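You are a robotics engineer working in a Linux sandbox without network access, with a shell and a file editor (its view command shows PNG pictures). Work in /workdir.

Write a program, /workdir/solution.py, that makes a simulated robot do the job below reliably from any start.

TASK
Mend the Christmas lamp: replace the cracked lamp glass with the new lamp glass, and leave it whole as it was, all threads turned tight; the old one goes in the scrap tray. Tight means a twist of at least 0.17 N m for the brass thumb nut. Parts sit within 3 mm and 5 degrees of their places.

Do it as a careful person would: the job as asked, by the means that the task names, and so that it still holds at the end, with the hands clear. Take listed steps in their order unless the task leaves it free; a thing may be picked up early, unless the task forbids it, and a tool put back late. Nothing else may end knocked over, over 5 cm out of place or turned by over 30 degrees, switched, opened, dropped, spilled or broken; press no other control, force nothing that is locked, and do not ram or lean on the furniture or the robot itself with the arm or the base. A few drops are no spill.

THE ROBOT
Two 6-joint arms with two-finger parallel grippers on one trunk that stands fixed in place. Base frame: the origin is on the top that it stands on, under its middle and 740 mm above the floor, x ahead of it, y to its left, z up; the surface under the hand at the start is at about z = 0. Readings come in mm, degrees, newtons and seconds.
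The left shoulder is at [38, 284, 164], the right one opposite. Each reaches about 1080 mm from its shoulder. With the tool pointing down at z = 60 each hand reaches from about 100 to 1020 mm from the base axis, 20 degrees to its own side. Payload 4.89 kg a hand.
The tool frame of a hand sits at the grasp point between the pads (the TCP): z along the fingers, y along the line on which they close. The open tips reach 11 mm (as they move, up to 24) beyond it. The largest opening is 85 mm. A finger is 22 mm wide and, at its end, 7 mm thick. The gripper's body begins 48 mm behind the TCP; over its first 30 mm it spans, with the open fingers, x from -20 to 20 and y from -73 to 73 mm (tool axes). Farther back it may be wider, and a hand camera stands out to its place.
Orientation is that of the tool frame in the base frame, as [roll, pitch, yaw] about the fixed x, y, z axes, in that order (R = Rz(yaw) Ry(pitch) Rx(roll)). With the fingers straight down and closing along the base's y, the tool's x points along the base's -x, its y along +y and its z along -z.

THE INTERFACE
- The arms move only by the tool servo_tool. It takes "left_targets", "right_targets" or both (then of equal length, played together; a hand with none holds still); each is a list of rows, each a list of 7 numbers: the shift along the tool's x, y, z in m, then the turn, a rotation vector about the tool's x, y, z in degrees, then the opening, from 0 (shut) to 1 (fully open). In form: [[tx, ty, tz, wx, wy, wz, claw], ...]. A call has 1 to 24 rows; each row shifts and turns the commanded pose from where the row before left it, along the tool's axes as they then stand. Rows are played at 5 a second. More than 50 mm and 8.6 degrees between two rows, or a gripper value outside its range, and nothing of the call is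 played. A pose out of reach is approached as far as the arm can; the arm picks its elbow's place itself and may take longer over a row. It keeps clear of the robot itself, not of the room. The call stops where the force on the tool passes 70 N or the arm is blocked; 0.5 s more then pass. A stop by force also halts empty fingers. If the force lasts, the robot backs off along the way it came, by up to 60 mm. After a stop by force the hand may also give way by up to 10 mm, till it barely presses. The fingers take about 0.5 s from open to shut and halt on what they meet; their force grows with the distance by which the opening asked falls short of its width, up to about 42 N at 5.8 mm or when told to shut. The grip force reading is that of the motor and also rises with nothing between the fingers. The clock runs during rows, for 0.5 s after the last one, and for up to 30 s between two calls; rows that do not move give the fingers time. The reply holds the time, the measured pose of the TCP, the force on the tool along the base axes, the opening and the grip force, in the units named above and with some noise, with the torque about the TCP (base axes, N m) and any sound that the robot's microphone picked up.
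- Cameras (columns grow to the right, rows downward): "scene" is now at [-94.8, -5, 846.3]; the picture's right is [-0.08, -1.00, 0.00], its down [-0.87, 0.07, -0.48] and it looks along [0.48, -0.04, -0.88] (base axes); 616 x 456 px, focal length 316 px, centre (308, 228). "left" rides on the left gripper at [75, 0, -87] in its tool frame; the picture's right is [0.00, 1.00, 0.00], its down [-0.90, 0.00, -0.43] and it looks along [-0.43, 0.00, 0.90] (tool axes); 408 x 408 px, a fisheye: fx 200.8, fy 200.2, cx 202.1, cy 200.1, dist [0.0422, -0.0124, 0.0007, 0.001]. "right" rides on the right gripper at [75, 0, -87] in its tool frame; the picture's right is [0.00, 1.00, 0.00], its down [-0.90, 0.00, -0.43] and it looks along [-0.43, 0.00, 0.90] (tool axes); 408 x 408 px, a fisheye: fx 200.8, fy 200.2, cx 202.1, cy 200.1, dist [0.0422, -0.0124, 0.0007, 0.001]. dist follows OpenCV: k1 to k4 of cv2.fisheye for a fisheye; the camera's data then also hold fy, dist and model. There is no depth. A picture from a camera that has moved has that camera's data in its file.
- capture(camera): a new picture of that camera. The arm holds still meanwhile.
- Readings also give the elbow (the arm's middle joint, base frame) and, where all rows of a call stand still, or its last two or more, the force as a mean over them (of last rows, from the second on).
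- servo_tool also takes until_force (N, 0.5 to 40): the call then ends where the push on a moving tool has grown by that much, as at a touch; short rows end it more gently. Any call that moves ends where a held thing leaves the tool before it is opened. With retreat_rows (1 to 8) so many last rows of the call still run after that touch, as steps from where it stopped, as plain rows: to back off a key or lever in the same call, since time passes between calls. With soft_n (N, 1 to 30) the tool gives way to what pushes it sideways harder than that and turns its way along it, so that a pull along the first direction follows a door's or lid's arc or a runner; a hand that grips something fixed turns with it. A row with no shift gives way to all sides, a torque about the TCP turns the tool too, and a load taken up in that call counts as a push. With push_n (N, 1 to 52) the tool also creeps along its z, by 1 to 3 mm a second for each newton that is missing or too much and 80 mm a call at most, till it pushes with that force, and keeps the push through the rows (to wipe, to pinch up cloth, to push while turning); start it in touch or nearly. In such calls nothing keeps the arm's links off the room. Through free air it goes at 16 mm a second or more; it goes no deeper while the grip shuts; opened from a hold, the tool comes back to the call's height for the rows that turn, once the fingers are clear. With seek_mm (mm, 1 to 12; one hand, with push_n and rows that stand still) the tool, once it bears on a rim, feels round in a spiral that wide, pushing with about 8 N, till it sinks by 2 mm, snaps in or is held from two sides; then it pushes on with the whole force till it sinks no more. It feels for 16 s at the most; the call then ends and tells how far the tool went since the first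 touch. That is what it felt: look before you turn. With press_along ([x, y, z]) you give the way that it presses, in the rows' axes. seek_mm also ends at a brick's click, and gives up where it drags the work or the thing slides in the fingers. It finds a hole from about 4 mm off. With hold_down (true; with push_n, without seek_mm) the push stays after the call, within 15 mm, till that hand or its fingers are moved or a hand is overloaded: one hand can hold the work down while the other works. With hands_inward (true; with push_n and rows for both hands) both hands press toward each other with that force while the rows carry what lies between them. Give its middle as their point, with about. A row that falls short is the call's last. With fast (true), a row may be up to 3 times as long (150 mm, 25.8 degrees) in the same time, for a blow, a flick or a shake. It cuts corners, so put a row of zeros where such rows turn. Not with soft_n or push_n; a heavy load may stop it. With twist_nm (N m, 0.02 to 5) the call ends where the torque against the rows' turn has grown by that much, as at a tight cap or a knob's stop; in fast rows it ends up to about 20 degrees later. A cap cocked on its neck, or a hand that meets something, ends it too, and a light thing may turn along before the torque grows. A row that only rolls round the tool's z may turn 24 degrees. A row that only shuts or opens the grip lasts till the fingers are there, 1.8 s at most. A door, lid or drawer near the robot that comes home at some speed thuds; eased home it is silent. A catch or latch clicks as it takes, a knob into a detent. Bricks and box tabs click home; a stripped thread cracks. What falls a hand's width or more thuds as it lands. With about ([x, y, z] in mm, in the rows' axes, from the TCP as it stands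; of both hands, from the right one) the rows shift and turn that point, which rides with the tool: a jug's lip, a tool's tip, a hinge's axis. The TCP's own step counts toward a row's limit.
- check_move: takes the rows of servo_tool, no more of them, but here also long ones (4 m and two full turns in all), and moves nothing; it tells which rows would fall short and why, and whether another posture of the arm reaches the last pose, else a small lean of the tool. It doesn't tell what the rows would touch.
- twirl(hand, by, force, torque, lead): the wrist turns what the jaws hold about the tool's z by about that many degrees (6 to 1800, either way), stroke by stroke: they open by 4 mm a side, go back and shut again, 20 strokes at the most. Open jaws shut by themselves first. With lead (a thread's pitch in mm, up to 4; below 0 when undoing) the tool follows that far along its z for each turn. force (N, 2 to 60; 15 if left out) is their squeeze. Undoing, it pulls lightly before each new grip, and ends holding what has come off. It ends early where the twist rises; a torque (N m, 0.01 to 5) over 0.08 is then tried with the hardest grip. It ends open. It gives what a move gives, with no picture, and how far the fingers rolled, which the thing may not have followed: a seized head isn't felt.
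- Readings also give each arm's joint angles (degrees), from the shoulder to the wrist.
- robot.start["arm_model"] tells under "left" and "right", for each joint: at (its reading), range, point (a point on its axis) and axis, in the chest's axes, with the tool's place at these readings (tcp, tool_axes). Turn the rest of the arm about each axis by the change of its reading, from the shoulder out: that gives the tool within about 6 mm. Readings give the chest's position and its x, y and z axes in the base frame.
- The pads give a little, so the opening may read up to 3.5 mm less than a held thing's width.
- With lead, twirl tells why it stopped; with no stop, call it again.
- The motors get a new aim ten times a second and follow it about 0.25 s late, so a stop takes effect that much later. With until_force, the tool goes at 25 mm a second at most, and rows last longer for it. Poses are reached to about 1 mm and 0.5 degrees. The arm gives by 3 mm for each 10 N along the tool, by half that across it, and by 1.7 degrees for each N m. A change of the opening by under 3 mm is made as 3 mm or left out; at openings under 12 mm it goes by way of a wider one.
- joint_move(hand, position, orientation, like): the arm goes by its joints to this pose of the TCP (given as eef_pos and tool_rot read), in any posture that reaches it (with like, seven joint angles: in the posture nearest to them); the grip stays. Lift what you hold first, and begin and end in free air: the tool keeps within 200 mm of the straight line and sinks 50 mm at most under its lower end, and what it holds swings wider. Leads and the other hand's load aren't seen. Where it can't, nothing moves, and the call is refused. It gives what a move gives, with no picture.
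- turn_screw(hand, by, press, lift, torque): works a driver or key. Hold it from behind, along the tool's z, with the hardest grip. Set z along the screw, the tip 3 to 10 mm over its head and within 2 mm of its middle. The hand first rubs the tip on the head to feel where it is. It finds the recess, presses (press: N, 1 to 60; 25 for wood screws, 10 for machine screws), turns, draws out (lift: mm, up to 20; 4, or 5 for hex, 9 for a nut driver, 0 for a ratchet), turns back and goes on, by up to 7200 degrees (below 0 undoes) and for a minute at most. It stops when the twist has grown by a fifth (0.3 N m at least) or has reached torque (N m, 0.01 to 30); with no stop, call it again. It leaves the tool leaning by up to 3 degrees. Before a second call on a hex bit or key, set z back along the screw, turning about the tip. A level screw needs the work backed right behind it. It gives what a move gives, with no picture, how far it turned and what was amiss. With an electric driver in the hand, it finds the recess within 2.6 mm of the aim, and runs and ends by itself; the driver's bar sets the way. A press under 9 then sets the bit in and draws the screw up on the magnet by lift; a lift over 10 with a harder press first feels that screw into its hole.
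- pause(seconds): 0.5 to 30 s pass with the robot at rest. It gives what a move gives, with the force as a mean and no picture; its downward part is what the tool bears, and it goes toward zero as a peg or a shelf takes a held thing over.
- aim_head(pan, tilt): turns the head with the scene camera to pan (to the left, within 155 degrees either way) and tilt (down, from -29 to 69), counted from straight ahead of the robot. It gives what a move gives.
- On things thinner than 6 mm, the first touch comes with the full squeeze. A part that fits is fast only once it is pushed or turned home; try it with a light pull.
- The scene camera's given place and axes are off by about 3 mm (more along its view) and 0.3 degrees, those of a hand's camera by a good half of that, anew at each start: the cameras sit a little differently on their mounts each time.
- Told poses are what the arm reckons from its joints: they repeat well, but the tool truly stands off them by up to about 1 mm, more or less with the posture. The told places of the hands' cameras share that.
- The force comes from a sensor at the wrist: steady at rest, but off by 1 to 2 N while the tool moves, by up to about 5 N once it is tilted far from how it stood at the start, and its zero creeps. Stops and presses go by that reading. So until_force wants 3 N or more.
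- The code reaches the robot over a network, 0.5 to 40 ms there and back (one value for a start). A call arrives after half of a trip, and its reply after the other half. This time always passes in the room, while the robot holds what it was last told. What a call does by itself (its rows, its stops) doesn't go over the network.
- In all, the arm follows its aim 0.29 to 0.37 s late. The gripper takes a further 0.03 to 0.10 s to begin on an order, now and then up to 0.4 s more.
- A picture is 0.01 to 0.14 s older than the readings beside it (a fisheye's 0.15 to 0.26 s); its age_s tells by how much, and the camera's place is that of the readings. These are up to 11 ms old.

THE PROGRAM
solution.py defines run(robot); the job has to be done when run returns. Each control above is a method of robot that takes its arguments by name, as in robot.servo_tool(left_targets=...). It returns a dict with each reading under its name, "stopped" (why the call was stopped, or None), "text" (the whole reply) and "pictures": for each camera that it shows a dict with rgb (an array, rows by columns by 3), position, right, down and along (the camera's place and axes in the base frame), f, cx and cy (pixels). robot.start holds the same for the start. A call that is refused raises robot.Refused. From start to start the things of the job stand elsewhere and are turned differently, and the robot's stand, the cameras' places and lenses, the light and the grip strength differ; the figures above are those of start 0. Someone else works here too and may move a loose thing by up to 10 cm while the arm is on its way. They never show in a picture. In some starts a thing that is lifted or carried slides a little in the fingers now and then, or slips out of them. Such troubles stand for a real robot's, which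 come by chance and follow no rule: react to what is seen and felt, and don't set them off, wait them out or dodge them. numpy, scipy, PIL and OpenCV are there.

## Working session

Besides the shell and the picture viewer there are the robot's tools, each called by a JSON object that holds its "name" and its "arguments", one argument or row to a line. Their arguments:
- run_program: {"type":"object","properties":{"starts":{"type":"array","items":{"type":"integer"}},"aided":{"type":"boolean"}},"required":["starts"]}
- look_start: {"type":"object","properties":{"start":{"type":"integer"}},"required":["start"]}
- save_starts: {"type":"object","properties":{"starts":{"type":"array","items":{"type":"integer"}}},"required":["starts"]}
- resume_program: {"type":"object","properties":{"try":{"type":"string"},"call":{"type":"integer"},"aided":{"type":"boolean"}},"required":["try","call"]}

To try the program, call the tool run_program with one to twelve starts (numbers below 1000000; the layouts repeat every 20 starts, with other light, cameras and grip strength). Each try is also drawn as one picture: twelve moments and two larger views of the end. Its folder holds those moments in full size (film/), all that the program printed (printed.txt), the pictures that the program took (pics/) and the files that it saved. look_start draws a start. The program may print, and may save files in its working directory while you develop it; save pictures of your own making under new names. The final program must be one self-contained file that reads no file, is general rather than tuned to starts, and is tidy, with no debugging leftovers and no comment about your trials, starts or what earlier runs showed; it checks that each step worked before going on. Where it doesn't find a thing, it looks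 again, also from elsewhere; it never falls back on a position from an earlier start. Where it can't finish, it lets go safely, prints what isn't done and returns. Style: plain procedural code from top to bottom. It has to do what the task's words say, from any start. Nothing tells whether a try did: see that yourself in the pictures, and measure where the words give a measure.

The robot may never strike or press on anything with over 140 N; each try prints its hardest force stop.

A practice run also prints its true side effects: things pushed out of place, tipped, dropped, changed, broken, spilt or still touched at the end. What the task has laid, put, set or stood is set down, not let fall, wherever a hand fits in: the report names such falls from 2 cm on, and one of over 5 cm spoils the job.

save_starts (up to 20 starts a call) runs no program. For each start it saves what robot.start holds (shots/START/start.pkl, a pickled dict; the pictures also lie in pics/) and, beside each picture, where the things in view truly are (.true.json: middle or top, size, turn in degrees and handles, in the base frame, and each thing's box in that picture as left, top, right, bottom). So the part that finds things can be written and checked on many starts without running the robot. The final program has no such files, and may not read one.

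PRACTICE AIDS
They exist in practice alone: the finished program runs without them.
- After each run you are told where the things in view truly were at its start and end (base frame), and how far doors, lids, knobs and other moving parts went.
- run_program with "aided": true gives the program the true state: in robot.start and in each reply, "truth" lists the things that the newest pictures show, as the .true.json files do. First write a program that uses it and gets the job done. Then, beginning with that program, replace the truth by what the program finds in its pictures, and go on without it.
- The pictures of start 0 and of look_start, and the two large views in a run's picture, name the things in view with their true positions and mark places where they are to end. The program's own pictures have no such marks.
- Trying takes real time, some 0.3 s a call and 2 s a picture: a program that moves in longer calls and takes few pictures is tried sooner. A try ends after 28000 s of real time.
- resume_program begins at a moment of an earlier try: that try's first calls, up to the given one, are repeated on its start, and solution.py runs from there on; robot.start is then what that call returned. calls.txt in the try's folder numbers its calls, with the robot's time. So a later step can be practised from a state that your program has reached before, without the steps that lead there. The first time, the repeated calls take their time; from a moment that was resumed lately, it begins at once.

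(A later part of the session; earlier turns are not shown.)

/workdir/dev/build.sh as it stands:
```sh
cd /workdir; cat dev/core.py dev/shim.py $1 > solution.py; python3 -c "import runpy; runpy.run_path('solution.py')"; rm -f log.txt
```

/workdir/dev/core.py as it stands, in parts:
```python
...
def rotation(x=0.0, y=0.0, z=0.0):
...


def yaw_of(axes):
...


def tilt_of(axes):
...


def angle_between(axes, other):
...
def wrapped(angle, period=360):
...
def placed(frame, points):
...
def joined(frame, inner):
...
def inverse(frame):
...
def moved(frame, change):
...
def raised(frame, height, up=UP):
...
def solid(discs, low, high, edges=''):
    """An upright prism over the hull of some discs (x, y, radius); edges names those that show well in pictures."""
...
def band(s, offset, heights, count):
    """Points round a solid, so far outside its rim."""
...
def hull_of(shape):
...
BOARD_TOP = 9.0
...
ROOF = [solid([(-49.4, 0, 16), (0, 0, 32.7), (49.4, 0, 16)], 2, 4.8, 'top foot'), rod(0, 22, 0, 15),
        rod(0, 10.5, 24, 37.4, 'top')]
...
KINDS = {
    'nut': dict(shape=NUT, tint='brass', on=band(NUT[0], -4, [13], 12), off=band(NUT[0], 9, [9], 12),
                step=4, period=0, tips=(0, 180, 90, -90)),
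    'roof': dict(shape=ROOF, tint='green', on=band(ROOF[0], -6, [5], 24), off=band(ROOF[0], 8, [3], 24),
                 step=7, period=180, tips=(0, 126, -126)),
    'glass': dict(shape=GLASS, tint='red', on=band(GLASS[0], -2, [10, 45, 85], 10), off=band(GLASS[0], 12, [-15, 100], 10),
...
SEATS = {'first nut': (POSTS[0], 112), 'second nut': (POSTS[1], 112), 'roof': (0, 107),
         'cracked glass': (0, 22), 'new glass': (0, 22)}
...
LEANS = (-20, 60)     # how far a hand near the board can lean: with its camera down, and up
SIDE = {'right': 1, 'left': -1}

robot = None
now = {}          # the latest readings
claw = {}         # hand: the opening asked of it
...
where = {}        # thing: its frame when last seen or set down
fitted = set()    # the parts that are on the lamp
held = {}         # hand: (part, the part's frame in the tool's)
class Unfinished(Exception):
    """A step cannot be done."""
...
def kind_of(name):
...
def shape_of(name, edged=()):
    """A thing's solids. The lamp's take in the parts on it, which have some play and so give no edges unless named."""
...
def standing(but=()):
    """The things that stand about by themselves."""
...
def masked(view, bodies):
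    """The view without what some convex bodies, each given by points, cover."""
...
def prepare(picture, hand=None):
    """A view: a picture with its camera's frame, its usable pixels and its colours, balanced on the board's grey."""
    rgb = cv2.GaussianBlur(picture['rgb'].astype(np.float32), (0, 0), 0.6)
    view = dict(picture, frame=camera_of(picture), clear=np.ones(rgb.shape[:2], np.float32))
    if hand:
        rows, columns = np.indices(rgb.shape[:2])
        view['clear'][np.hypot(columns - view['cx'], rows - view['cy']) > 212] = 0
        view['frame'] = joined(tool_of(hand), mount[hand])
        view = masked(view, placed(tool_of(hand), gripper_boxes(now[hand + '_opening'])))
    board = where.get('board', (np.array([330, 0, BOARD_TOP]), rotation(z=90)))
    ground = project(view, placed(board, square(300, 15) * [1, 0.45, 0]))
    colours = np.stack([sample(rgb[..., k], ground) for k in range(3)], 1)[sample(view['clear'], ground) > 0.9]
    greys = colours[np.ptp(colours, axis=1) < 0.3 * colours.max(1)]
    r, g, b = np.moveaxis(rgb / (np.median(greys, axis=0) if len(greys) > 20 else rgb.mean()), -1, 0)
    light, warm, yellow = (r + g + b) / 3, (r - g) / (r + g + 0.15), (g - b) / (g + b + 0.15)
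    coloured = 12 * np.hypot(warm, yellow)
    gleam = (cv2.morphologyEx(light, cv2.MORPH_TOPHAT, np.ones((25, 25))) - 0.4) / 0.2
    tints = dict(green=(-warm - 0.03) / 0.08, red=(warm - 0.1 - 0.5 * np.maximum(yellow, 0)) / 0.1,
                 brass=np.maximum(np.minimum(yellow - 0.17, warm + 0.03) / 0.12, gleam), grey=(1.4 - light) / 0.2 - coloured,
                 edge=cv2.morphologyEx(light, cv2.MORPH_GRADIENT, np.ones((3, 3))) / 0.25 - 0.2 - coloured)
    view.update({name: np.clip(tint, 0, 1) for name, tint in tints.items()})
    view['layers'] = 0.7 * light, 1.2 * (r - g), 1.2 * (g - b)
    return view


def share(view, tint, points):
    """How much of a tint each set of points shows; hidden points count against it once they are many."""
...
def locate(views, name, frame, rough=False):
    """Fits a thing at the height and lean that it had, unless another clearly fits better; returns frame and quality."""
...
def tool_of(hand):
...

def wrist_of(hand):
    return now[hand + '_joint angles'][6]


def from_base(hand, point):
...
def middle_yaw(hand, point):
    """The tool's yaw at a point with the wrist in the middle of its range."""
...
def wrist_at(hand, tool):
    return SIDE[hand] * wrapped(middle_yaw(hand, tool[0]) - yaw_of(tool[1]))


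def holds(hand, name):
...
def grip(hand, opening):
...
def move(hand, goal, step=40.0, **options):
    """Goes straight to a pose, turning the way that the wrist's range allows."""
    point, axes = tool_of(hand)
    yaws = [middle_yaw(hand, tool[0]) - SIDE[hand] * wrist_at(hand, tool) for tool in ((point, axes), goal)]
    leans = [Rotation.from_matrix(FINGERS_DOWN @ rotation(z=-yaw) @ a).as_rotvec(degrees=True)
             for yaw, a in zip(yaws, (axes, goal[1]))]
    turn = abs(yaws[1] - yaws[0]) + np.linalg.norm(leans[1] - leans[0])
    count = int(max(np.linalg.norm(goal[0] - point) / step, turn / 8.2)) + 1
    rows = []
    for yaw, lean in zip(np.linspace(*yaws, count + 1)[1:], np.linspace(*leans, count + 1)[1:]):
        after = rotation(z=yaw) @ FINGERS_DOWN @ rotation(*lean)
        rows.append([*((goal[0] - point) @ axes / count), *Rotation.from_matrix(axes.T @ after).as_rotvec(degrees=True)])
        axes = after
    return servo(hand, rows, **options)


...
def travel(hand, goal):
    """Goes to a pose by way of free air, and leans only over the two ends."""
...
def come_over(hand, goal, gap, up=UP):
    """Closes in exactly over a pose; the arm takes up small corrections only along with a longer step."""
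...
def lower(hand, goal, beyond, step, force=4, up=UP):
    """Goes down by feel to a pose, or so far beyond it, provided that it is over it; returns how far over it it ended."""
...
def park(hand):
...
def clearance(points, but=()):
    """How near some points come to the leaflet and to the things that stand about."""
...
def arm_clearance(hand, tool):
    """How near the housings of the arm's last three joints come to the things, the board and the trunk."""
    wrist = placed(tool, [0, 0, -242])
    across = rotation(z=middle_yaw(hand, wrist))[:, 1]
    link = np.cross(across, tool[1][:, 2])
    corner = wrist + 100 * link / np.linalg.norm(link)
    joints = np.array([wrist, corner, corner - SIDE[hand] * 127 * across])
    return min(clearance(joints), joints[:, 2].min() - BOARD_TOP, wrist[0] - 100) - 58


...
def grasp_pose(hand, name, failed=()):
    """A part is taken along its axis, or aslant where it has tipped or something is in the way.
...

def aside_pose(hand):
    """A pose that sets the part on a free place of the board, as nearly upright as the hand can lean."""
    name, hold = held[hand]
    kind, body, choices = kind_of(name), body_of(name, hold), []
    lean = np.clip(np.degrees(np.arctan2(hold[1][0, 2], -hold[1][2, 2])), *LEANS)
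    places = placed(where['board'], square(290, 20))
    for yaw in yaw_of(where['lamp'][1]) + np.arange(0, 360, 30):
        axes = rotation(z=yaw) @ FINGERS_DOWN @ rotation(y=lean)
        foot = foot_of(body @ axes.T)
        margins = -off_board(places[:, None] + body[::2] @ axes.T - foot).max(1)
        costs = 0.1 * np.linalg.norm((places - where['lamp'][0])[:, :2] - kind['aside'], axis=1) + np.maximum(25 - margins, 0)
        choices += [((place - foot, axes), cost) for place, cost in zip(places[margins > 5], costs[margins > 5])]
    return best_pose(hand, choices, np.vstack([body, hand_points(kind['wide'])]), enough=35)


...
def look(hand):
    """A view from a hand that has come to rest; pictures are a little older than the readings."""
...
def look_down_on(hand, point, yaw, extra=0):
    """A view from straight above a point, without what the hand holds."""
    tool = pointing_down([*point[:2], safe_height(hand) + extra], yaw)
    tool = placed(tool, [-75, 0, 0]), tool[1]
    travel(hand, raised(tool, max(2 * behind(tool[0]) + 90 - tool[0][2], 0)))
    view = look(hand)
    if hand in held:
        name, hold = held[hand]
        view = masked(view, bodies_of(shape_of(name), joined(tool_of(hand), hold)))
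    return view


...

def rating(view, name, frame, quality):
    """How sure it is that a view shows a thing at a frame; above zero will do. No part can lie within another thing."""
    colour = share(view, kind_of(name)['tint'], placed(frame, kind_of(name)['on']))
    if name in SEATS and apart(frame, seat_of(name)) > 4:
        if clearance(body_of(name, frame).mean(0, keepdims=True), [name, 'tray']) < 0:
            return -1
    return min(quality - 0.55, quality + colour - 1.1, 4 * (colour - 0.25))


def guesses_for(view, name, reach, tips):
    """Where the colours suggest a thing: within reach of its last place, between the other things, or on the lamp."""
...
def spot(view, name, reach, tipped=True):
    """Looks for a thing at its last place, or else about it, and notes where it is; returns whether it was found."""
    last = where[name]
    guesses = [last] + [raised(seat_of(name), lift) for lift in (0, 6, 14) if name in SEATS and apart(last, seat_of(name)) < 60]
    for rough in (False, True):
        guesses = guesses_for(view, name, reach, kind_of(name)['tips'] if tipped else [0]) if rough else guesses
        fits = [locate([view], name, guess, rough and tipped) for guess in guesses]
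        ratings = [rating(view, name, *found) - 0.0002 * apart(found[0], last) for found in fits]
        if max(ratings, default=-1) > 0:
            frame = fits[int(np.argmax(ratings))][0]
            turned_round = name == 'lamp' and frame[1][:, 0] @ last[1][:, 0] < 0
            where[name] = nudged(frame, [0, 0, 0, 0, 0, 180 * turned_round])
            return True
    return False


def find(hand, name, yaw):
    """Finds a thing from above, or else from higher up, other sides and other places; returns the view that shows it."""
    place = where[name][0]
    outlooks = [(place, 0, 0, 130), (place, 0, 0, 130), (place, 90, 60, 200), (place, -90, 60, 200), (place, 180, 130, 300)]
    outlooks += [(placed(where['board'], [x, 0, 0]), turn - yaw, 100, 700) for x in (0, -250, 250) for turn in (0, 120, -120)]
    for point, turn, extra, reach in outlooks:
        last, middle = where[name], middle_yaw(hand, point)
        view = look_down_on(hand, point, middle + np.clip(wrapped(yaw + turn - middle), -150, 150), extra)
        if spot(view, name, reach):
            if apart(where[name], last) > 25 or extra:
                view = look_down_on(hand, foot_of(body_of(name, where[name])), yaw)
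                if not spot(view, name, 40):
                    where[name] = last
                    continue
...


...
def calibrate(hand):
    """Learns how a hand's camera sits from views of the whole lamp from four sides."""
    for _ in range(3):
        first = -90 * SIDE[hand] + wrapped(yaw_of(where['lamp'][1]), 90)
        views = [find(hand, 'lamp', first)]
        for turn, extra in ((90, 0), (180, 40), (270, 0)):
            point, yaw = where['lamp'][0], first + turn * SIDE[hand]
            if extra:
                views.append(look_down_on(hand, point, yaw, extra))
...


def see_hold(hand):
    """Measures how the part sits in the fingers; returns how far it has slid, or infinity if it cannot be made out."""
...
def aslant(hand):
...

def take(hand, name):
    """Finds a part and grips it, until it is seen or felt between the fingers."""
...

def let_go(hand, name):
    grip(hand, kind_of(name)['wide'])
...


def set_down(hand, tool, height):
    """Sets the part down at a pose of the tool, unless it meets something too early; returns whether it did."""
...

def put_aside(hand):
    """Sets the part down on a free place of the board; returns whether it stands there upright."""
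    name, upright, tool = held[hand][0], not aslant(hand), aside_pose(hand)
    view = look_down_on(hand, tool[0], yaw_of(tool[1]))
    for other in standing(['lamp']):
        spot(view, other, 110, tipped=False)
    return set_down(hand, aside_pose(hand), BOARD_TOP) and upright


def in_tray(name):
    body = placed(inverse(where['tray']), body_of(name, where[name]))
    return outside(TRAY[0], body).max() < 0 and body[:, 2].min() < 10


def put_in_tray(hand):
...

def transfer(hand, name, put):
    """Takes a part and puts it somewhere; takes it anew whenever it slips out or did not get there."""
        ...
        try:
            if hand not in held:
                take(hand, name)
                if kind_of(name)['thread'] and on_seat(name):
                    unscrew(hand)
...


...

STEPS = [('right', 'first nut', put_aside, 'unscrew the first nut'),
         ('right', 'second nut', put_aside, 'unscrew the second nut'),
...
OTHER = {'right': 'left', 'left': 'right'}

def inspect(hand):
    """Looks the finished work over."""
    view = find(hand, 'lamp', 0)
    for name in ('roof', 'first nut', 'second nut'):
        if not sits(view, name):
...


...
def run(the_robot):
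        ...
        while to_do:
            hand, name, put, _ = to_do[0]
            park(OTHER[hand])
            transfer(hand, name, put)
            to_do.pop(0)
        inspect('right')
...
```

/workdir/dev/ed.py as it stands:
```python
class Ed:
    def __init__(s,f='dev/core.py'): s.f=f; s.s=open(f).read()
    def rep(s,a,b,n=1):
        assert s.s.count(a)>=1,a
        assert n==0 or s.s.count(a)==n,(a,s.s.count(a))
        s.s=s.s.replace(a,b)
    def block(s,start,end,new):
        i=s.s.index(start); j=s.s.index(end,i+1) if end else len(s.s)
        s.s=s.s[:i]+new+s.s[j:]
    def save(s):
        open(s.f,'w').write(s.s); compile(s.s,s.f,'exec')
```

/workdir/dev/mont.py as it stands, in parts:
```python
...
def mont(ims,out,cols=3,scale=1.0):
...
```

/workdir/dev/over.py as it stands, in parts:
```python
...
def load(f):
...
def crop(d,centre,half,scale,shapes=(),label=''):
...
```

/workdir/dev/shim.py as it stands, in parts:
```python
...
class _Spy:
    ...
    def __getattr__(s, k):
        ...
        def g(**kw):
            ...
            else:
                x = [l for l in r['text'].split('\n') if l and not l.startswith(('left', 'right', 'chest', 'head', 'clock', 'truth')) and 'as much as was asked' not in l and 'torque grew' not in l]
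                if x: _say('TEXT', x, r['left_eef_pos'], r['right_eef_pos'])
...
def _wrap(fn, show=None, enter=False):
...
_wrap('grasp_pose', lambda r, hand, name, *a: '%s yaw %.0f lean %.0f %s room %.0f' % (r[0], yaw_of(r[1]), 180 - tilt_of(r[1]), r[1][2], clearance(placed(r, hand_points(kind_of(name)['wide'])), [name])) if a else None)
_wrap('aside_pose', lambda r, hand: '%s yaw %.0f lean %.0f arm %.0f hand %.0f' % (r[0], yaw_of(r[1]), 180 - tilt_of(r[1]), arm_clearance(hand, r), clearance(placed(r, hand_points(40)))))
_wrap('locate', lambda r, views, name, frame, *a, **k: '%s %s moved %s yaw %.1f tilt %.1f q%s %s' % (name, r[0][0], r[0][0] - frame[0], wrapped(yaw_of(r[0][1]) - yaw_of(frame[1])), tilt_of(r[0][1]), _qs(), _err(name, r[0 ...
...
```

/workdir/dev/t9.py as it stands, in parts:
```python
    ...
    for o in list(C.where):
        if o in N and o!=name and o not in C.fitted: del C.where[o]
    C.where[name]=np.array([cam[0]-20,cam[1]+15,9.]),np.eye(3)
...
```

```bash
cd /workdir; cp dev/core.py dev/core_v4.py; cat > /tmp/e.py <<'E'
import sys; sys.path.insert(0,'dev')
from ed import Ed
e=Ed()
# green tint
e.rep("""    tints = dict(green=(-warm - 0.03) / 0.08, red=(warm - 0.1 - 0.5 * np.maximum(yellow, 0)) / 0.1,
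                 brass=np.maximum(np.minimum(yellow - 0.17, warm + 0.03) / 0.12, gleam), grey=(1.4 - light) / 0.2 - coloured,
""","""    tints = dict(green=(np.minimum(yellow, 0.08) - warm - 0.05) / 0.05,
                 red=(warm - 0.1 - 0.5 * np.maximum(yellow, 0)) / 0.1,
                 brass=np.maximum(np.minimum(yellow - 0.17, warm + 0.03) / 0.12, gleam),
                 grey=(1.4 - light) / 0.2 - coloured,
""")
# wrist sign
e.rep("""def wrist_of(hand):
    return now[hand + '_joint angles'][6]
""",'''def wrist_of(hand):
    """The wrist's angle, clockwise from above."""
    return SIDE[hand] * now[hand + '_joint angles'][6]
''')
e.rep("    return SIDE[hand] * wrapped(middle_yaw(hand, tool[0]) - yaw_of(tool[1]))","    return wrapped(middle_yaw(hand, tool[0]) - yaw_of(tool[1]))")
e.rep("middle_yaw(hand, tool[0]) - SIDE[hand] * wrist_at(hand, tool)","middle_yaw(hand, tool[0]) - wrist_at(hand, tool)")
e.rep('''    """How near the housings of the arm's last three joints come to the things, the board and the trunk."""''',
'''    """How near the last three joints come to the things, the board, the trunk, the other arm and the end of reach."""''')
e.rep("""    return min(clearance(joints), joints[:, 2].min() - BOARD_TOP, wrist[0] - 100) - 58
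""","""    room = min(clearance(joints), joints[:, 2].min() - BOARD_TOP, wrist[0] - 100, 300 + (SIDE[hand] * -joints[:, 1]).min())
    return min(room - 58, 770 - np.linalg.norm(from_base(hand, joints[2])))
""")
# aside with failures
e.rep("def aside_pose(hand):","def aside_pose(hand, failed):")
e.rep("""        choices += [((place - foot, axes), cost) for place""","""        costs += sum(30 * (np.linalg.norm(places - foot - point, axis=1) < 90) for point in failed)
        choices += [((place - foot, axes), cost) for place""")
e.block("def put_aside(hand):","def in_tray",'''def put_aside(hand):
    """Sets the part down on a free place of the board; returns whether it stands there upright."""
    name, upright, failed = held[hand][0], not aslant(hand), []
    for _ in range(5):
        tool = aside_pose(hand, failed)
        spot_others(look_down_on(hand, tool[0], yaw_of(tool[1])), name)
        tool = aside_pose(hand, failed)
        if set_down(hand, tool, BOARD_TOP):
            return upright
        failed.append(tool[0])
    raise Unfinished('the %s cannot be set down' % name)


''')
# doubles
e.rep('''def rating(view, name, frame, quality):''','''def without_doubles(view, name):
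    """The view without what could be taken for a part: the other one of its kind and, for a nut, the roof's knob."""
    doubles = {other: kind_of(other)['shape'] for other in SEATS if other != name and kind_of(other) is kind_of(name)}
    doubles.update({'roof': ROOF[2:]} if kind_of(name) is KINDS['nut'] else {})
    return masked(view, [body for other, shape in doubles.items()
                         for body in bodies_of(shape, seat_of(other) if other in fitted else where[other])])


def rating(view, name, frame, quality):''')
e.rep("""    last = where[name]
    guesses = [last] +""","""    view, last = without_doubles(view, name), where[name]
    guesses = [last] +""")
e.rep('''def find(hand, name, yaw):''','''def spot_others(view, name):
    """Keeps track of the loose things round a part, for they may have been moved."""
    for other in standing([name, 'lamp']):
        spot(view, other, 110, tipped=False)


def find(hand, name, yaw):''')
e.block("def take(hand, name):","def let_go",'''def hand_for(name, hand):
    """The same hand, unless a part lies well over on the other one's side."""
    far = name not in fitted and SIDE[hand] * (where[name][0] - where['lamp'][0])[1] > 120
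    return OTHER[hand] if far else hand


def take(name):
    """Finds a part and grips it, until it is seen or felt between the fingers; returns the hand that has it."""
    kind, hand, failed = kind_of(name), 'right', []
    for _ in range(8):
        hand = hand_for(name, hand)
        park(OTHER[hand])
        claw[hand] = kind['wide']
        if name in fitted:
            above = find(hand, 'lamp', yaw_of(where['lamp'][1]) - 90)
            where[name] = seat_of(name)
        else:
            above = find(hand, name, yaw_of(grasp_pose(hand, name)[1]))
        if hand != hand_for(name, hand):
            continue
        spot_others(above, name)
        tool, expected = grasp_pose(hand, name, failed), where[name]
        up = -tool[1][:, 2]
        travel(hand, raised(tool, 75, up))
        touched = move(hand, raised(tool, 35, up), 10, until_force=8)
        views = [without_doubles(view, name) for view in (above, look(hand))]
        frame, quality = (locate if name in fitted else identify)(views, name, expected)
        if touched or quality < 0.55:
            failed.append(tool[1])
            continue
        where[name] = frame
        if angle_between(frame[1], expected[1]) > 8 or np.linalg.norm(frame[0] - expected[0]) > 10:
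            continue
        failed.append(tool[1])
        tool = joined(frame, joined(inverse(expected), tool))
        come_over(hand, tool, 15, up)
        if lower(hand, tool, 0, 4, 6, up) < 2:
            grip(hand, kind['tight'])
            if holds(hand, name):
                held[hand] = name, joined(inverse(tool_of(hand)), frame)
                if aslant(hand) or see_hold(hand) < 3:
                    fitted.discard(name)
                    return hand
                del held[hand]
            grip(hand, kind['wide'])
    raise Unfinished('the %s cannot be gripped' % name)


''')
e.rep("def transfer(hand, name, put):","def transfer(name, put):")
e.rep("""            if hand not in held:
                take(hand, name)
""","""            if not held:
                hand = take(name)
""")
e.block("STEPS = [","def inspect",'''STEPS = [('first nut', put_aside, 'unscrew the first nut'),
         ('second nut', put_aside, 'unscrew the second nut'),
         ('roof', put_aside, 'lift the roof off'),
         ('cracked glass', put_in_tray, 'put the cracked glass in the tray'),
         ('new glass', put_on_lamp, 'put the new glass in'),
         ('roof', put_on_lamp, 'put the roof back'),
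         ('first nut', put_on_lamp, 'screw the first nut tight'),
         ('second nut', put_on_lamp, 'screw the second nut tight')]


''')
e.rep("SIDE = {'right': 1, 'left': -1}\n","SIDE = {'right': 1, 'left': -1}\nOTHER = {'right': 'left', 'left': 'right'}\n")
e.rep("""            hand, name, put, _ = to_do[0]
            park(OTHER[hand])
            transfer(hand, name, put)
""","""            transfer(*to_do[0][:2])
""")
e.rep('''    """Looks the finished work over."""
''','''    """Looks the finished work over."""
    park(OTHER[hand])
''')
e.rep("""        for _ in range(3):
            if hand in held:
                put_aside(hand)
        if hand in held:
            raise Unfinished('the %s cannot be set down' % held[hand][0])
""","""        if hand in held:
            put_aside(hand)
""")
e.save()
s=open('dev/shim.py').read()
s=s.replace("_wrap('aside_pose', lambda r, hand:","_wrap('aside_pose', lambda r, hand, f:")
s=s.replace("if l and not l.startswith(('left', 'right', 'chest'","if l and not l.startswith(('left_', 'right_', 'chest'")
open('dev/shim.py','w').write(s)
E
python3 /tmp/e.py; cat > dev/t14.py <<'E'
import sys,time; sys.path.insert(0,'dev')
from over import *
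ims=[]
for f in ['016_start1/045','016_start1/049','016_start1/050','016_start3/038','016_start3/040','016_start3/041','016_start5/059','016_start5/061','016_start5/063']:
    s0=load(glob.glob('runs/'+f.split('/')[0]+'/'+{'1':'045','3':'038','5':'059'}[f[9]]+'*.pkl')[0])['state']['where']['roof']
    d=load(glob.glob('runs/'+f+'*.pkl')[0]); v=d['view']; C.where['roof']=s0
    t=[t for t in d['truth'] if t['name']=='lamp roof'][0]
    t0=time.time(); ok=C.spot(v,'roof',130); fr=C.where['roof']
    print(f,ok,C.placed(fr,[0,0,19.5])-t['centre'],'tilt %.0f true %d'%(C.tilt_of(fr[1]),t['tilt']),'q %.2f'%C.locate([v],'roof',fr)[1],'%.1fs'%(time.time()-t0))
    ims.append(crop(d,t['centre'],80,2.5,[(C.shape_of('roof'),fr,(0,255,255))],f))
mont(ims,'/tmp/a.png',3)
E
python3 dev/t14.py
```

```text
016_start1/045 True [-0.52  1.88 -0.05] tilt 126 true 125 q 0.86 0.9s
016_start1/049 True [-0.9   1.99 -0.05] tilt 126 true 125 q 0.80 0.8s
016_start1/050 True [-0.36  1.73 -0.05] tilt 126 true 125 q 0.81 0.8s
016_start3/038 True [-1.55  0.24  0.34] tilt 117 true 115 q 0.93 1.0s
016_start3/040 True [-1.49  0.6   0.55] tilt 118 true 115 q 0.87 0.8s
016_start3/041 True [-1.47  0.06  0.45] tilt 118 true 115 q 0.90 0.8s
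016_start5/059 True [140.73 -29.53  24.95] tilt 126 true 112 q 0.54 0.9s
016_start5/061 False [51.35  5.43  3.5 ] tilt 0 true 112 q 0.10 0.8s
016_start5/063 False [51.35  5.43  3.5 ] tilt 0 true 112 q 0.10 0.7s
```

View /tmp/a.png

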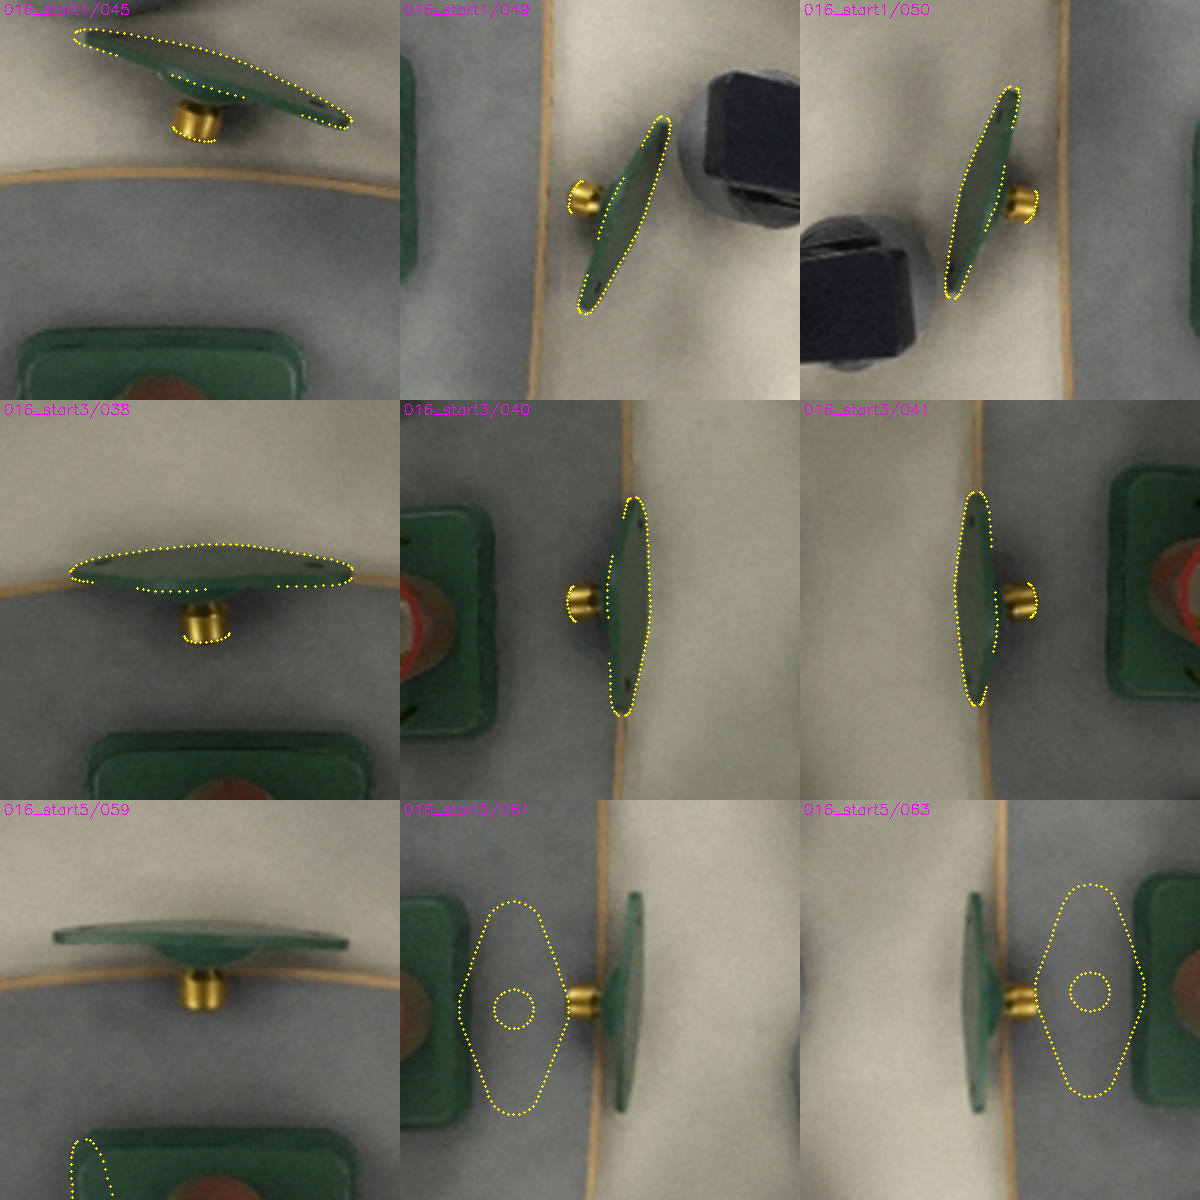

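```bash
cd /workdir; cat > /tmp/e.py <<'E'
import sys; sys.path.insert(0,'dev')
from ed import Ed
e=Ed()
e.rep("""    kind = dict(kind, on=placed(rest, kind['on']), off=placed(rest, kind['off']), period=180 if tip % 180 else kind['period'])
""","""    if tip % 180:
        body = placed(rest, hull_of(kind['shape']))
        kind = dict(kind, off=band(solid(body * [1, 1, 0], 0, 0), 12, [body[:, 2].mean()], 24), period=180)
    kind = dict(kind, on=placed(rest, kind['on']))
""")
e.rep("    return min(quality - 0.55, quality + colour - 1.1, 4 * (colour - 0.25))","    return min(quality - (0.65 if tilt_of(frame[1]) > 30 else 0.55), quality + colour - 1.1, 4 * (colour - 0.25))")
e.rep("""    outlooks = [(place, 0, 0, 130), (place, 0, 0, 130), (place, 90, 60, 200), (place, -90, 60, 200), (place, 180, 130, 300)]
""","""    outlooks = [(place, 0, 0, 130), (place, 90, 0, 130)]
    outlooks += [(place + rotation(z=turn) @ [-80, 0, 0], turn - yaw, 30, 200) for turn in (0, 90, -90, 180)]
""")
e.save()
E
python3 /tmp/e.py; python3 dev/t14.py; python3 dev/t9.py
```

```text
016_start1/045 True [-0.59  1.52  0.16] tilt 127 true 125 q 0.86 1.1s
016_start1/049 True [-1.11  1.05  0.1 ] tilt 127 true 125 q 0.93 0.9s
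016_start1/050 True [-0.71  0.57  0.12] tilt 127 true 125 q 0.95 0.9s
016_start3/038 True [-1.55  0.24  0.34] tilt 118 true 115 q 0.93 1.0s
016_start3/040 True [-1.49  0.77  0.55] tilt 118 true 115 q 0.88 0.9s
016_start3/041 True [-1.49 -0.02  0.45] tilt 118 true 115 q 0.89 0.9s
016_start5/059 False [51.35  5.43  3.5 ] tilt 0 true 112 q 0.09 0.9s
016_start5/061 False [51.35  5.43  3.5 ] tilt 0 true 112 q 0.10 0.9s
016_start5/063 False [51.35  5.43  3.5 ] tilt 0 true 112 q 0.10 0.8s
0 78 79 roof true tilt 13 | spot True [-0.24  1.05  0.38] 12 | id q 0.84 [-0.2   1.26  0.38] 12 t 1.3 1.0
0 93 94 cracked glass true tilt 70 | spot True [-0.59 -0.38 -5.74] 85 | id q 0.79 [-0.39  0.38  0.36] 71 t 0.2 0.8
1 88 89 roof true tilt 14 | spot True [ 0.05 -0.68  0.21] 13 | id q 0.93 [ 0.47 -0.5   0.21] 13 t 1.2 0.0
1 98 99 cracked glass true tilt 90 | spot True [-1.44 -0.04 -0.08] 90 | id q 0.58 [-0.72 -0.16 -0.08] 90 t 0.2 0.8Traceback (most recent call last):
  File "/workdir/dev/t9.py", line 17, in <module>
    t0=time.time(); ok=C.spot(A['view'],name,130); t1=time.time(); f1=C.where[name]
                       ~~~~~~^^^^^^^^^^^^^^^^^^^^
  File "/workdir/dev/core.py", line 728, in spot
    view, last = without_doubles(view, name), where[name]
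                 ~~~~~~~~~~~~~~~^^^^^^^^^^^^
  File "/workdir/dev/core.py", line 704, in without_doubles
    for body in bodies_of(shape, seat_of(other) if other in fitted else where[other])])
                                                                        ~~~~~^^^^^^^
KeyError: 'first nut'
```

```bash
cd /workdir; sed -i "s/del C.where\[o\]/C.where[o]=(np.array([900.,900,0]),np.eye(3))/" dev/t9.py; python3 dev/t9.py; cat > dev/t15.py <<'E'
import sys,time; sys.path.insert(0,'dev')
from over import *
s0=load(glob.glob('runs/016_start5/059*.pkl')[0])['state']['where']['roof']
for f in sorted(glob.glob('runs/016_start5/0[5-9]*find*.pkl')):
    if int(f.split('/')[-1][:3])<59: continue
    d=load(f); v=d['view']; C.where['roof']=s0
    t=[t for t in d['truth'] if t['name']=='lamp roof']
    ok=C.spot(v,'roof',200); fr=C.where['roof']
    print(f[-22:],v['frame'][0],ok,C.placed(fr,[0,0,19.5])-[190,-26,25],'tilt %.0f'%(C.tilt_of(fr[1])),'q %.2f'%C.locate([v],'roof',fr)[1])
E
python3 dev/t15.py
```

```text
0 78 79 roof true tilt 13 | spot True [-0.24  1.05  0.38] 12 | id q 0.84 [-0.2   1.26  0.38] 12 t 1.3 1.0
0 93 94 cracked glass true tilt 70 | spot True [-0.59 -0.38 -5.74] 85 | id q 0.79 [-0.39  0.38  0.36] 71 t 0.2 0.8
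1 88 89 roof true tilt 14 | spot True [ 0.05 -0.68  0.21] 13 | id q 0.93 [ 0.47 -0.5   0.21] 13 t 1.2 0.0
1 98 99 cracked glass true tilt 90 | spot True [-1.44 -0.04 -0.08] 90 | id q 0.58 [-0.72 -0.16 -0.08] 90 t 0.2 0.8
3 38 39 second nut true tilt 90 | spot True [-0.17  0.07 -0.52] 82 | id q 0.85 [ 0.01  0.25 -0.52] 82 t 0.6 0.0
3 38 40 second nut true tilt 90 | spot True [-0.17  0.07 -0.52] 82 | id q 0.82 [-0.17 -0.05 -0.64] 90 t 0.6 0.9
3 46 48 second nut true tilt 90 | spot True [ 59.69 -15.63  -0.64] 90 | id q 0.00 [ 59.69 -15.63  -0.64] 90 t 0.6 0.1
3 54 56 second nut true tilt 90 | spot True [-88.72 -46.62  21.61] 90 | id q 0.00 [-88.72 -46.62  21.61] 90 t 2.0 0.1
4 120 121 cracked glass true tilt 90 | spot True [-0.13 -0.1   0.92] 90 | id q 0.74 [0.26 0.09 0.92] 90 t 0.2 0.8
5 57 58 roof true tilt 125 | spot True [0.92 1.16 1.68] 126 | id q 0.21 [ 2.79 -2.69  4.79] 126 t 1.3 0.9
5 63 64 cracked glass true tilt 95 | spot True [ 0.85  0.16 -3.08] 90 | id q 0.83 [ 0.41 -0.02 -1.03] 93 t 0.2 0.8
4 115 114 roof true tilt 125 | spot True [-0.48 -0.65  2.23] 126 | id q 0.98 [-0.87 -0.51  2.23] 126 t 1.3 0.0
0 23 25 first nut true tilt 180 | spot True [-0.18  0.89 -0.5 ] 0 | id q 0.84 [-0.45  0.93 -0.5 ] 180 t 1.2 0.9
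1 18 20 first nut true tilt 180 | spot True [-0.07 -0.7  -0.5 ] 0 | id q 0.84 [ 0.26 -0.78 -0.5 ] 180 t 0.6 0.9
1 23 25 first nut true tilt 180 | spot True [ 0.28  0.3  -0.5 ] 0 | id q 0.85 [ 0.1   0.36 -0.5 ] 180 t 1.4 1.0
1 28 30 first nut true tilt 180 | spot True [ 0.34 -0.16 -0.5 ] 0 | id q 0.81 [ 0.17 -0.19 -0.5 ] 180 t 0.6 0.9
1 33 35 first nut true tilt 180 | spot True [-0.31  0.28 -0.5 ] 0 | id q 0.85 [-0.15  0.06 -0.5 ] 180 t 0.7 0.9
1 38 40 first nut true tilt 180 | spot True [-0.4   0.48 -0.5 ] 0 | id q 0.82 [-0.02  0.44 -0.5 ] 180 t 0.5 0.9
1 43 45 first nut true tilt 180 | spot True [ 0.59 -0.59 -0.5 ] 0 | id q 0.78 [ 0.33 -0.48 -0.5 ] 180 t 1.1 0.9
2 28 30 first nut true tilt 180 | spot True [ 0.1   0.64 -0.5 ] 0 | id q 0.81 [ 0.36  0.59 -0.5 ] 180 t 0.4 0.9
3 23 25 second nut true tilt 180 | spot True [-0.18 -0.57 -0.5 ] 0 | id q 0.82 [ 0.2  -0.74 -0.5 ] 180 t 1.4 0.9
3 28 30 second nut true tilt 180 | spot True [-0.08  0.28 -0.5 ] 0 | id q 0.81 [-0.1   0.53 -0.5 ] 180 t 1.3 0.9
5 38 40 first nut true tilt 180 | spot True [ 0.64 -0.02 -0.5 ] 0 | id q 0.78 [ 0.51 -0.36 -0.5 ] 180 t 0.6 0.9
5 43 45 first nut true tilt 180 | spot True [-0.1   0.37 -0.02] 3 | id q 0.78 [-0.53  0.67 -0.5 ] 180 t 1.5 0.9
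5 50 52 second nut true tilt 180 | spot True [-0.25  0.54 -0.25] 2 | id q 0.82 [-0.45  0.69 -0.5 ] 180 t 1.6 0.9
art5/059_take_find.pkl [240.48 -20.97 264.45] False [51.35  5.43  3.5 ] tilt 0 q 0.09
art5/060_take_find.pkl [240.48 -20.97 264.45] False [51.35  5.43  3.5 ] tilt 0 q 0.10
art5/061_take_find.pkl [242.27 -21.02 323.85] False [51.35  5.43  3.5 ] tilt 0 q 0.10
art5/062_take_find.pkl [286.54 -23.26 264.67] False [51.35  5.43  3.5 ] tilt 0 q 0.08
art5/063_take_find.pkl [240.19 -19.13 324.58] False [51.35  5.43  3.5 ] tilt 0 q 0.10
art5/064_take_find.pkl [242.12 -19.51 394.65] True [ 0.16 -0.5   1.22] tilt 116 q 0.82
art5/065_take_find.pkl [354.3  -14.87 363.47] False [51.35  5.43  3.5 ] tilt 0 q 0.16
art5/066_take_find.pkl [354.75 -14.38 363.97] True [-4.58 -1.57 -6.05] tilt 126 q 0.83
art5/067_take_find.pkl [353.78 -13.5  364.14] True [-4.85 -1.68 -6.05] tilt 126 q 0.83
art5/068_take_find.pkl [ 352.69 -264.9   364.51] False [51.35  5.43  3.5 ] tilt 0 q 0.16
art5/069_take_find.pkl [ 354.38 -264.15  364.34] True [136.58 -59.79 115.5 ] tilt 0 q 0.74
art5/070_take_find.pkl [325.15 -86.32 292.77] True [-11.65   1.82  -6.05] tilt 126 q 0.75
art5/071_take_find.pkl [ 352.6  -263.37  363.84] True [129.95 -73.31 111.96] tilt 25 q 0.85
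art5/072_take_find.pkl [ 323.15 -105.12  289.64] True [-14.01 -39.65  -6.05] tilt 126 q 0.95
art5/073_take_find.pkl [353.42 234.52 364.95] False [51.35  5.43  3.5 ] tilt 0 q 0.20
art5/074_take_find.pkl [357.58 236.63 364.57] True [130.53  93.47 111.13] tilt 27 q 0.79
art5/075_take_find.pkl [341.19  41.37 263.21] False [51.35  5.43  3.5 ] tilt 0 q 0.14
art5/076_take_find.pkl [355.   236.31 363.75] False [51.35  5.43  3.5 ] tilt 0 q 0.22
art5/077_take_find.pkl [298.59  41.01 264.51] True [-4.18 -2.42 -6.05] tilt 126 q 0.75
```

```bash
cd /workdir; cp dev/core.py /tmp/core_new.py; cp dev/core_v4.py dev/core.py; python3 dev/t9.py | head -12 | tail -8; cp /tmp/core_new.py dev/core.py; python3 dev/mont.py /tmp/a.png 3 1.2 runs/015_start3/046*.pkl runs/015_start3/048*.pkl runs/015_start3/054*.pkl runs/015_start3/056*.pkl runs/015_start5/057*.pkl runs/015_start5/058*.pkl
```

```text
3 38 39 second nut true tilt 90 | spot True [-0.24  0.19 -0.6 ] 80 | id q 0.84 [-0.03  0.29 -0.64] 90 t 0.4 0.8
3 38 40 second nut true tilt 90 | spot True [-0.24  0.19 -0.6 ] 80 | id q 0.82 [-0.19 -0.04 -0.64] 90 t 0.4 0.8
3 46 48 second nut true tilt 90 | spot True [-0.61 -2.38 -0.12] 95 | id q 0.77 [-0.41  0.27 -0.64] 90 t 0.5 0.8
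3 54 56 second nut true tilt 90 | spot True [-44.58 -55.79 106.5 ] 0 | id q 0.00 [-44.58 -55.79 106.5 ] 0 t 1.8 0.1
4 120 121 cracked glass true tilt 90 | spot True [-0.13 -0.09  0.92] 90 | id q 0.74 [0.26 0.09 0.92] 90 t 0.3 0.7
5 57 58 roof true tilt 125 | spot True [0.93 1.18 1.42] 126 | id q 0.24 [ 3.38 -3.29  3.  ] 126 t 1.0 0.9
5 63 64 cracked glass true tilt 95 | spot True [ 0.85  0.16 -3.08] 90 | id q 0.83 [ 0.4  -0.02 -1.02] 93 t 0.2 0.8
4 115 114 roof true tilt 125 | spot True [-0.41 -0.68  2.77] 126 | id q 0.97 [-0.81 -0.59  2.77] 126 t 1.0 0.0
```

View /tmp/a.png

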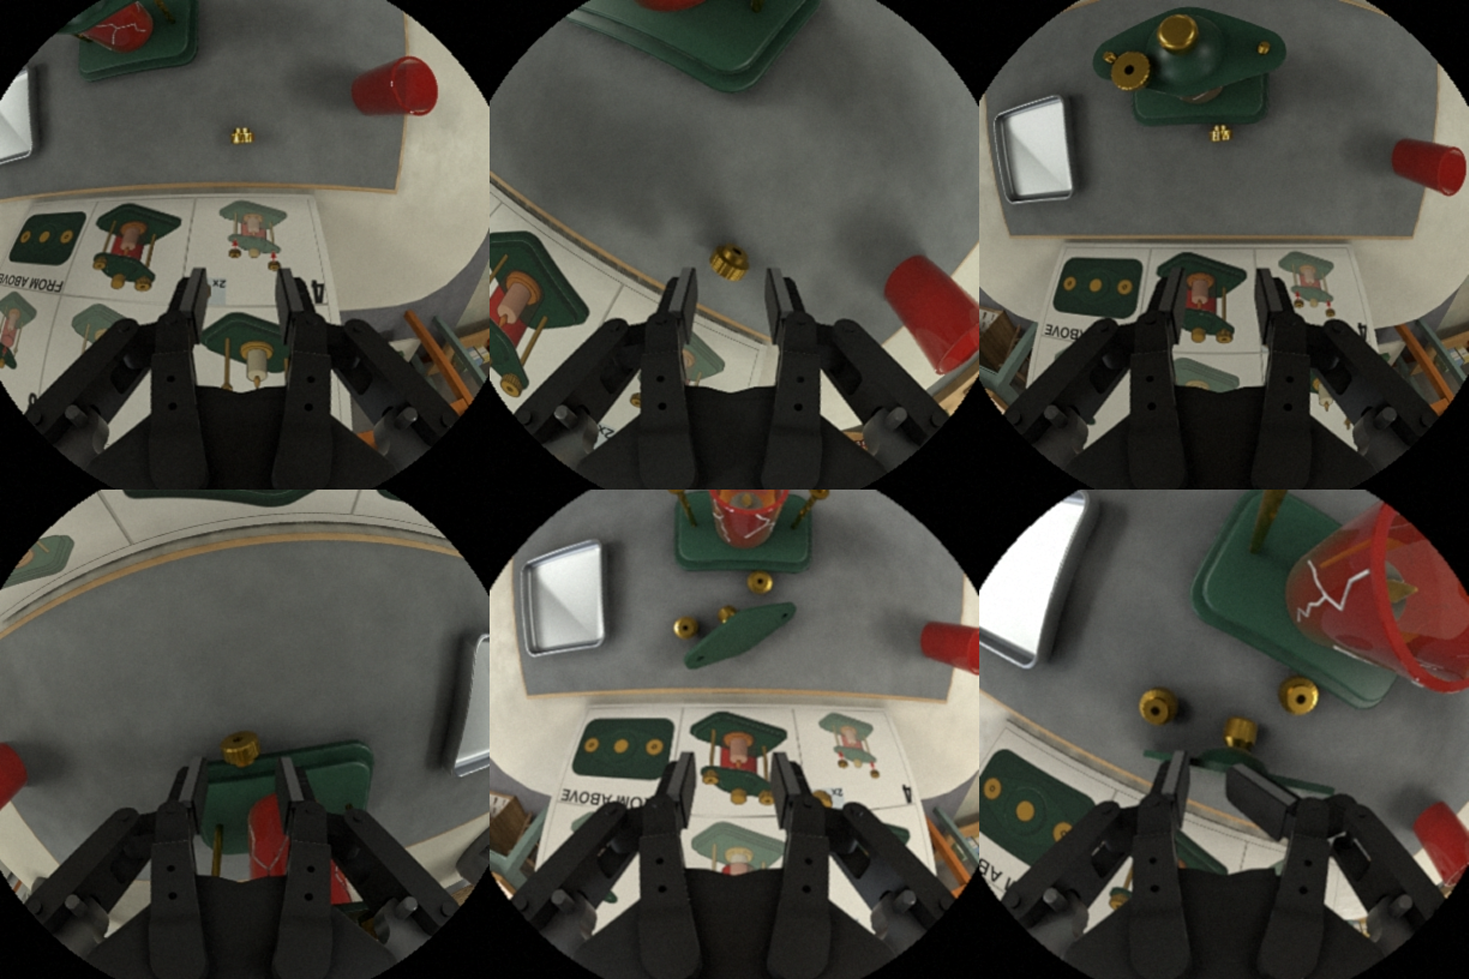

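```bash
cd /workdir; cat > dev/t16.py <<'E'
import sys,time; sys.path.insert(0,'dev')
from over import *
A=load(glob.glob('runs/015_start3/046*')[0]); v=A['view']; name='second nut'
cam=v['frame'][0]
C.where['first nut']=(np.array([900.,900,0]),np.eye(3))
C.where[name]=np.array([cam[0]-20,cam[1]+15,9.]),np.eye(3)
print([t for t in A['truth'] if 'nut' in t['name']])
ims=[]
for g in C.guesses_for(v,name,130,C.KINDS['nut']['tips']):
    fr,q=C.locate([v],name,g,True)
    print(g[0],fr[0],'%.0f q %.2f col %.2f r %.2f'%(C.tilt_of(fr[1]),q,C.share(v,'brass',C.placed(fr,C.KINDS['nut']['on'])),C.rating(v,name,fr,q)))
    ims.append(crop(A,fr[0],25,6,[(C.shape_of(name),fr,(0,255,255))],'%.2f'%q))
im=np.dstack([v['red'],v['green'],v['brass']])*255*np.maximum(v['clear'],.3)[...,None]
ims.append(cv2.resize(im[...,::-1].astype(np.uint8),(300,300)))
mont(ims,'/tmp/a.png',4)
E
python3 dev/t16.py
```

```text
[{'name': 'brass thumb nut', 'centre': [445.0, 102.0, 22.0], 'size': [25.0, 25.0, 15.0], 'yaw': -86.0, 'tilt': 90, 'foot_top_z': [6.0, 37.0]}, {'name': 'brass thumb nut', 'centre': [330.0, -52.0, 129.0], 'size': [25.0, 25.0, 15.0], 'yaw': 81.0, 'tilt': 0, 'foot_top_z': [121.0, 136.0]}]
[445.07 101.86   9.  ] [449.85 101.88   9.  ] 0 q 0.36 col 0.57 r -0.19
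[444.13 101.58  24.  ] [444.42 100.68  24.  ] 180 q 0.46 col 0.83 r -0.19
[434.18 100.12  21.36] [436.69 104.51  21.36] 90 q 0.64 col 0.87 r -0.01
[500.79  91.02  21.36] [497.19  86.51  21.36] 90 q 0.72 col 0.54 r 0.07
[500.66 112.81  21.36] [497.72 115.14  21.36] 90 q 0.55 col 0.53 r -0.10
[502.16 133.86  21.36] [504.21 129.88  21.36] 90 q 0.50 col 0.96 r -0.15
[459.82 102.42  21.24] [456.83 102.79  21.24] 90 q 0.56 col 0.99 r -0.09
[443.12 117.01  21.24] [442.1  113.11  21.24] 90 q 0.54 col 0.61 r -0.11
[441.4   85.08  21.24] [440.64  96.89  22.83] 97 q 0.49 col 0.52 r -0.16
```

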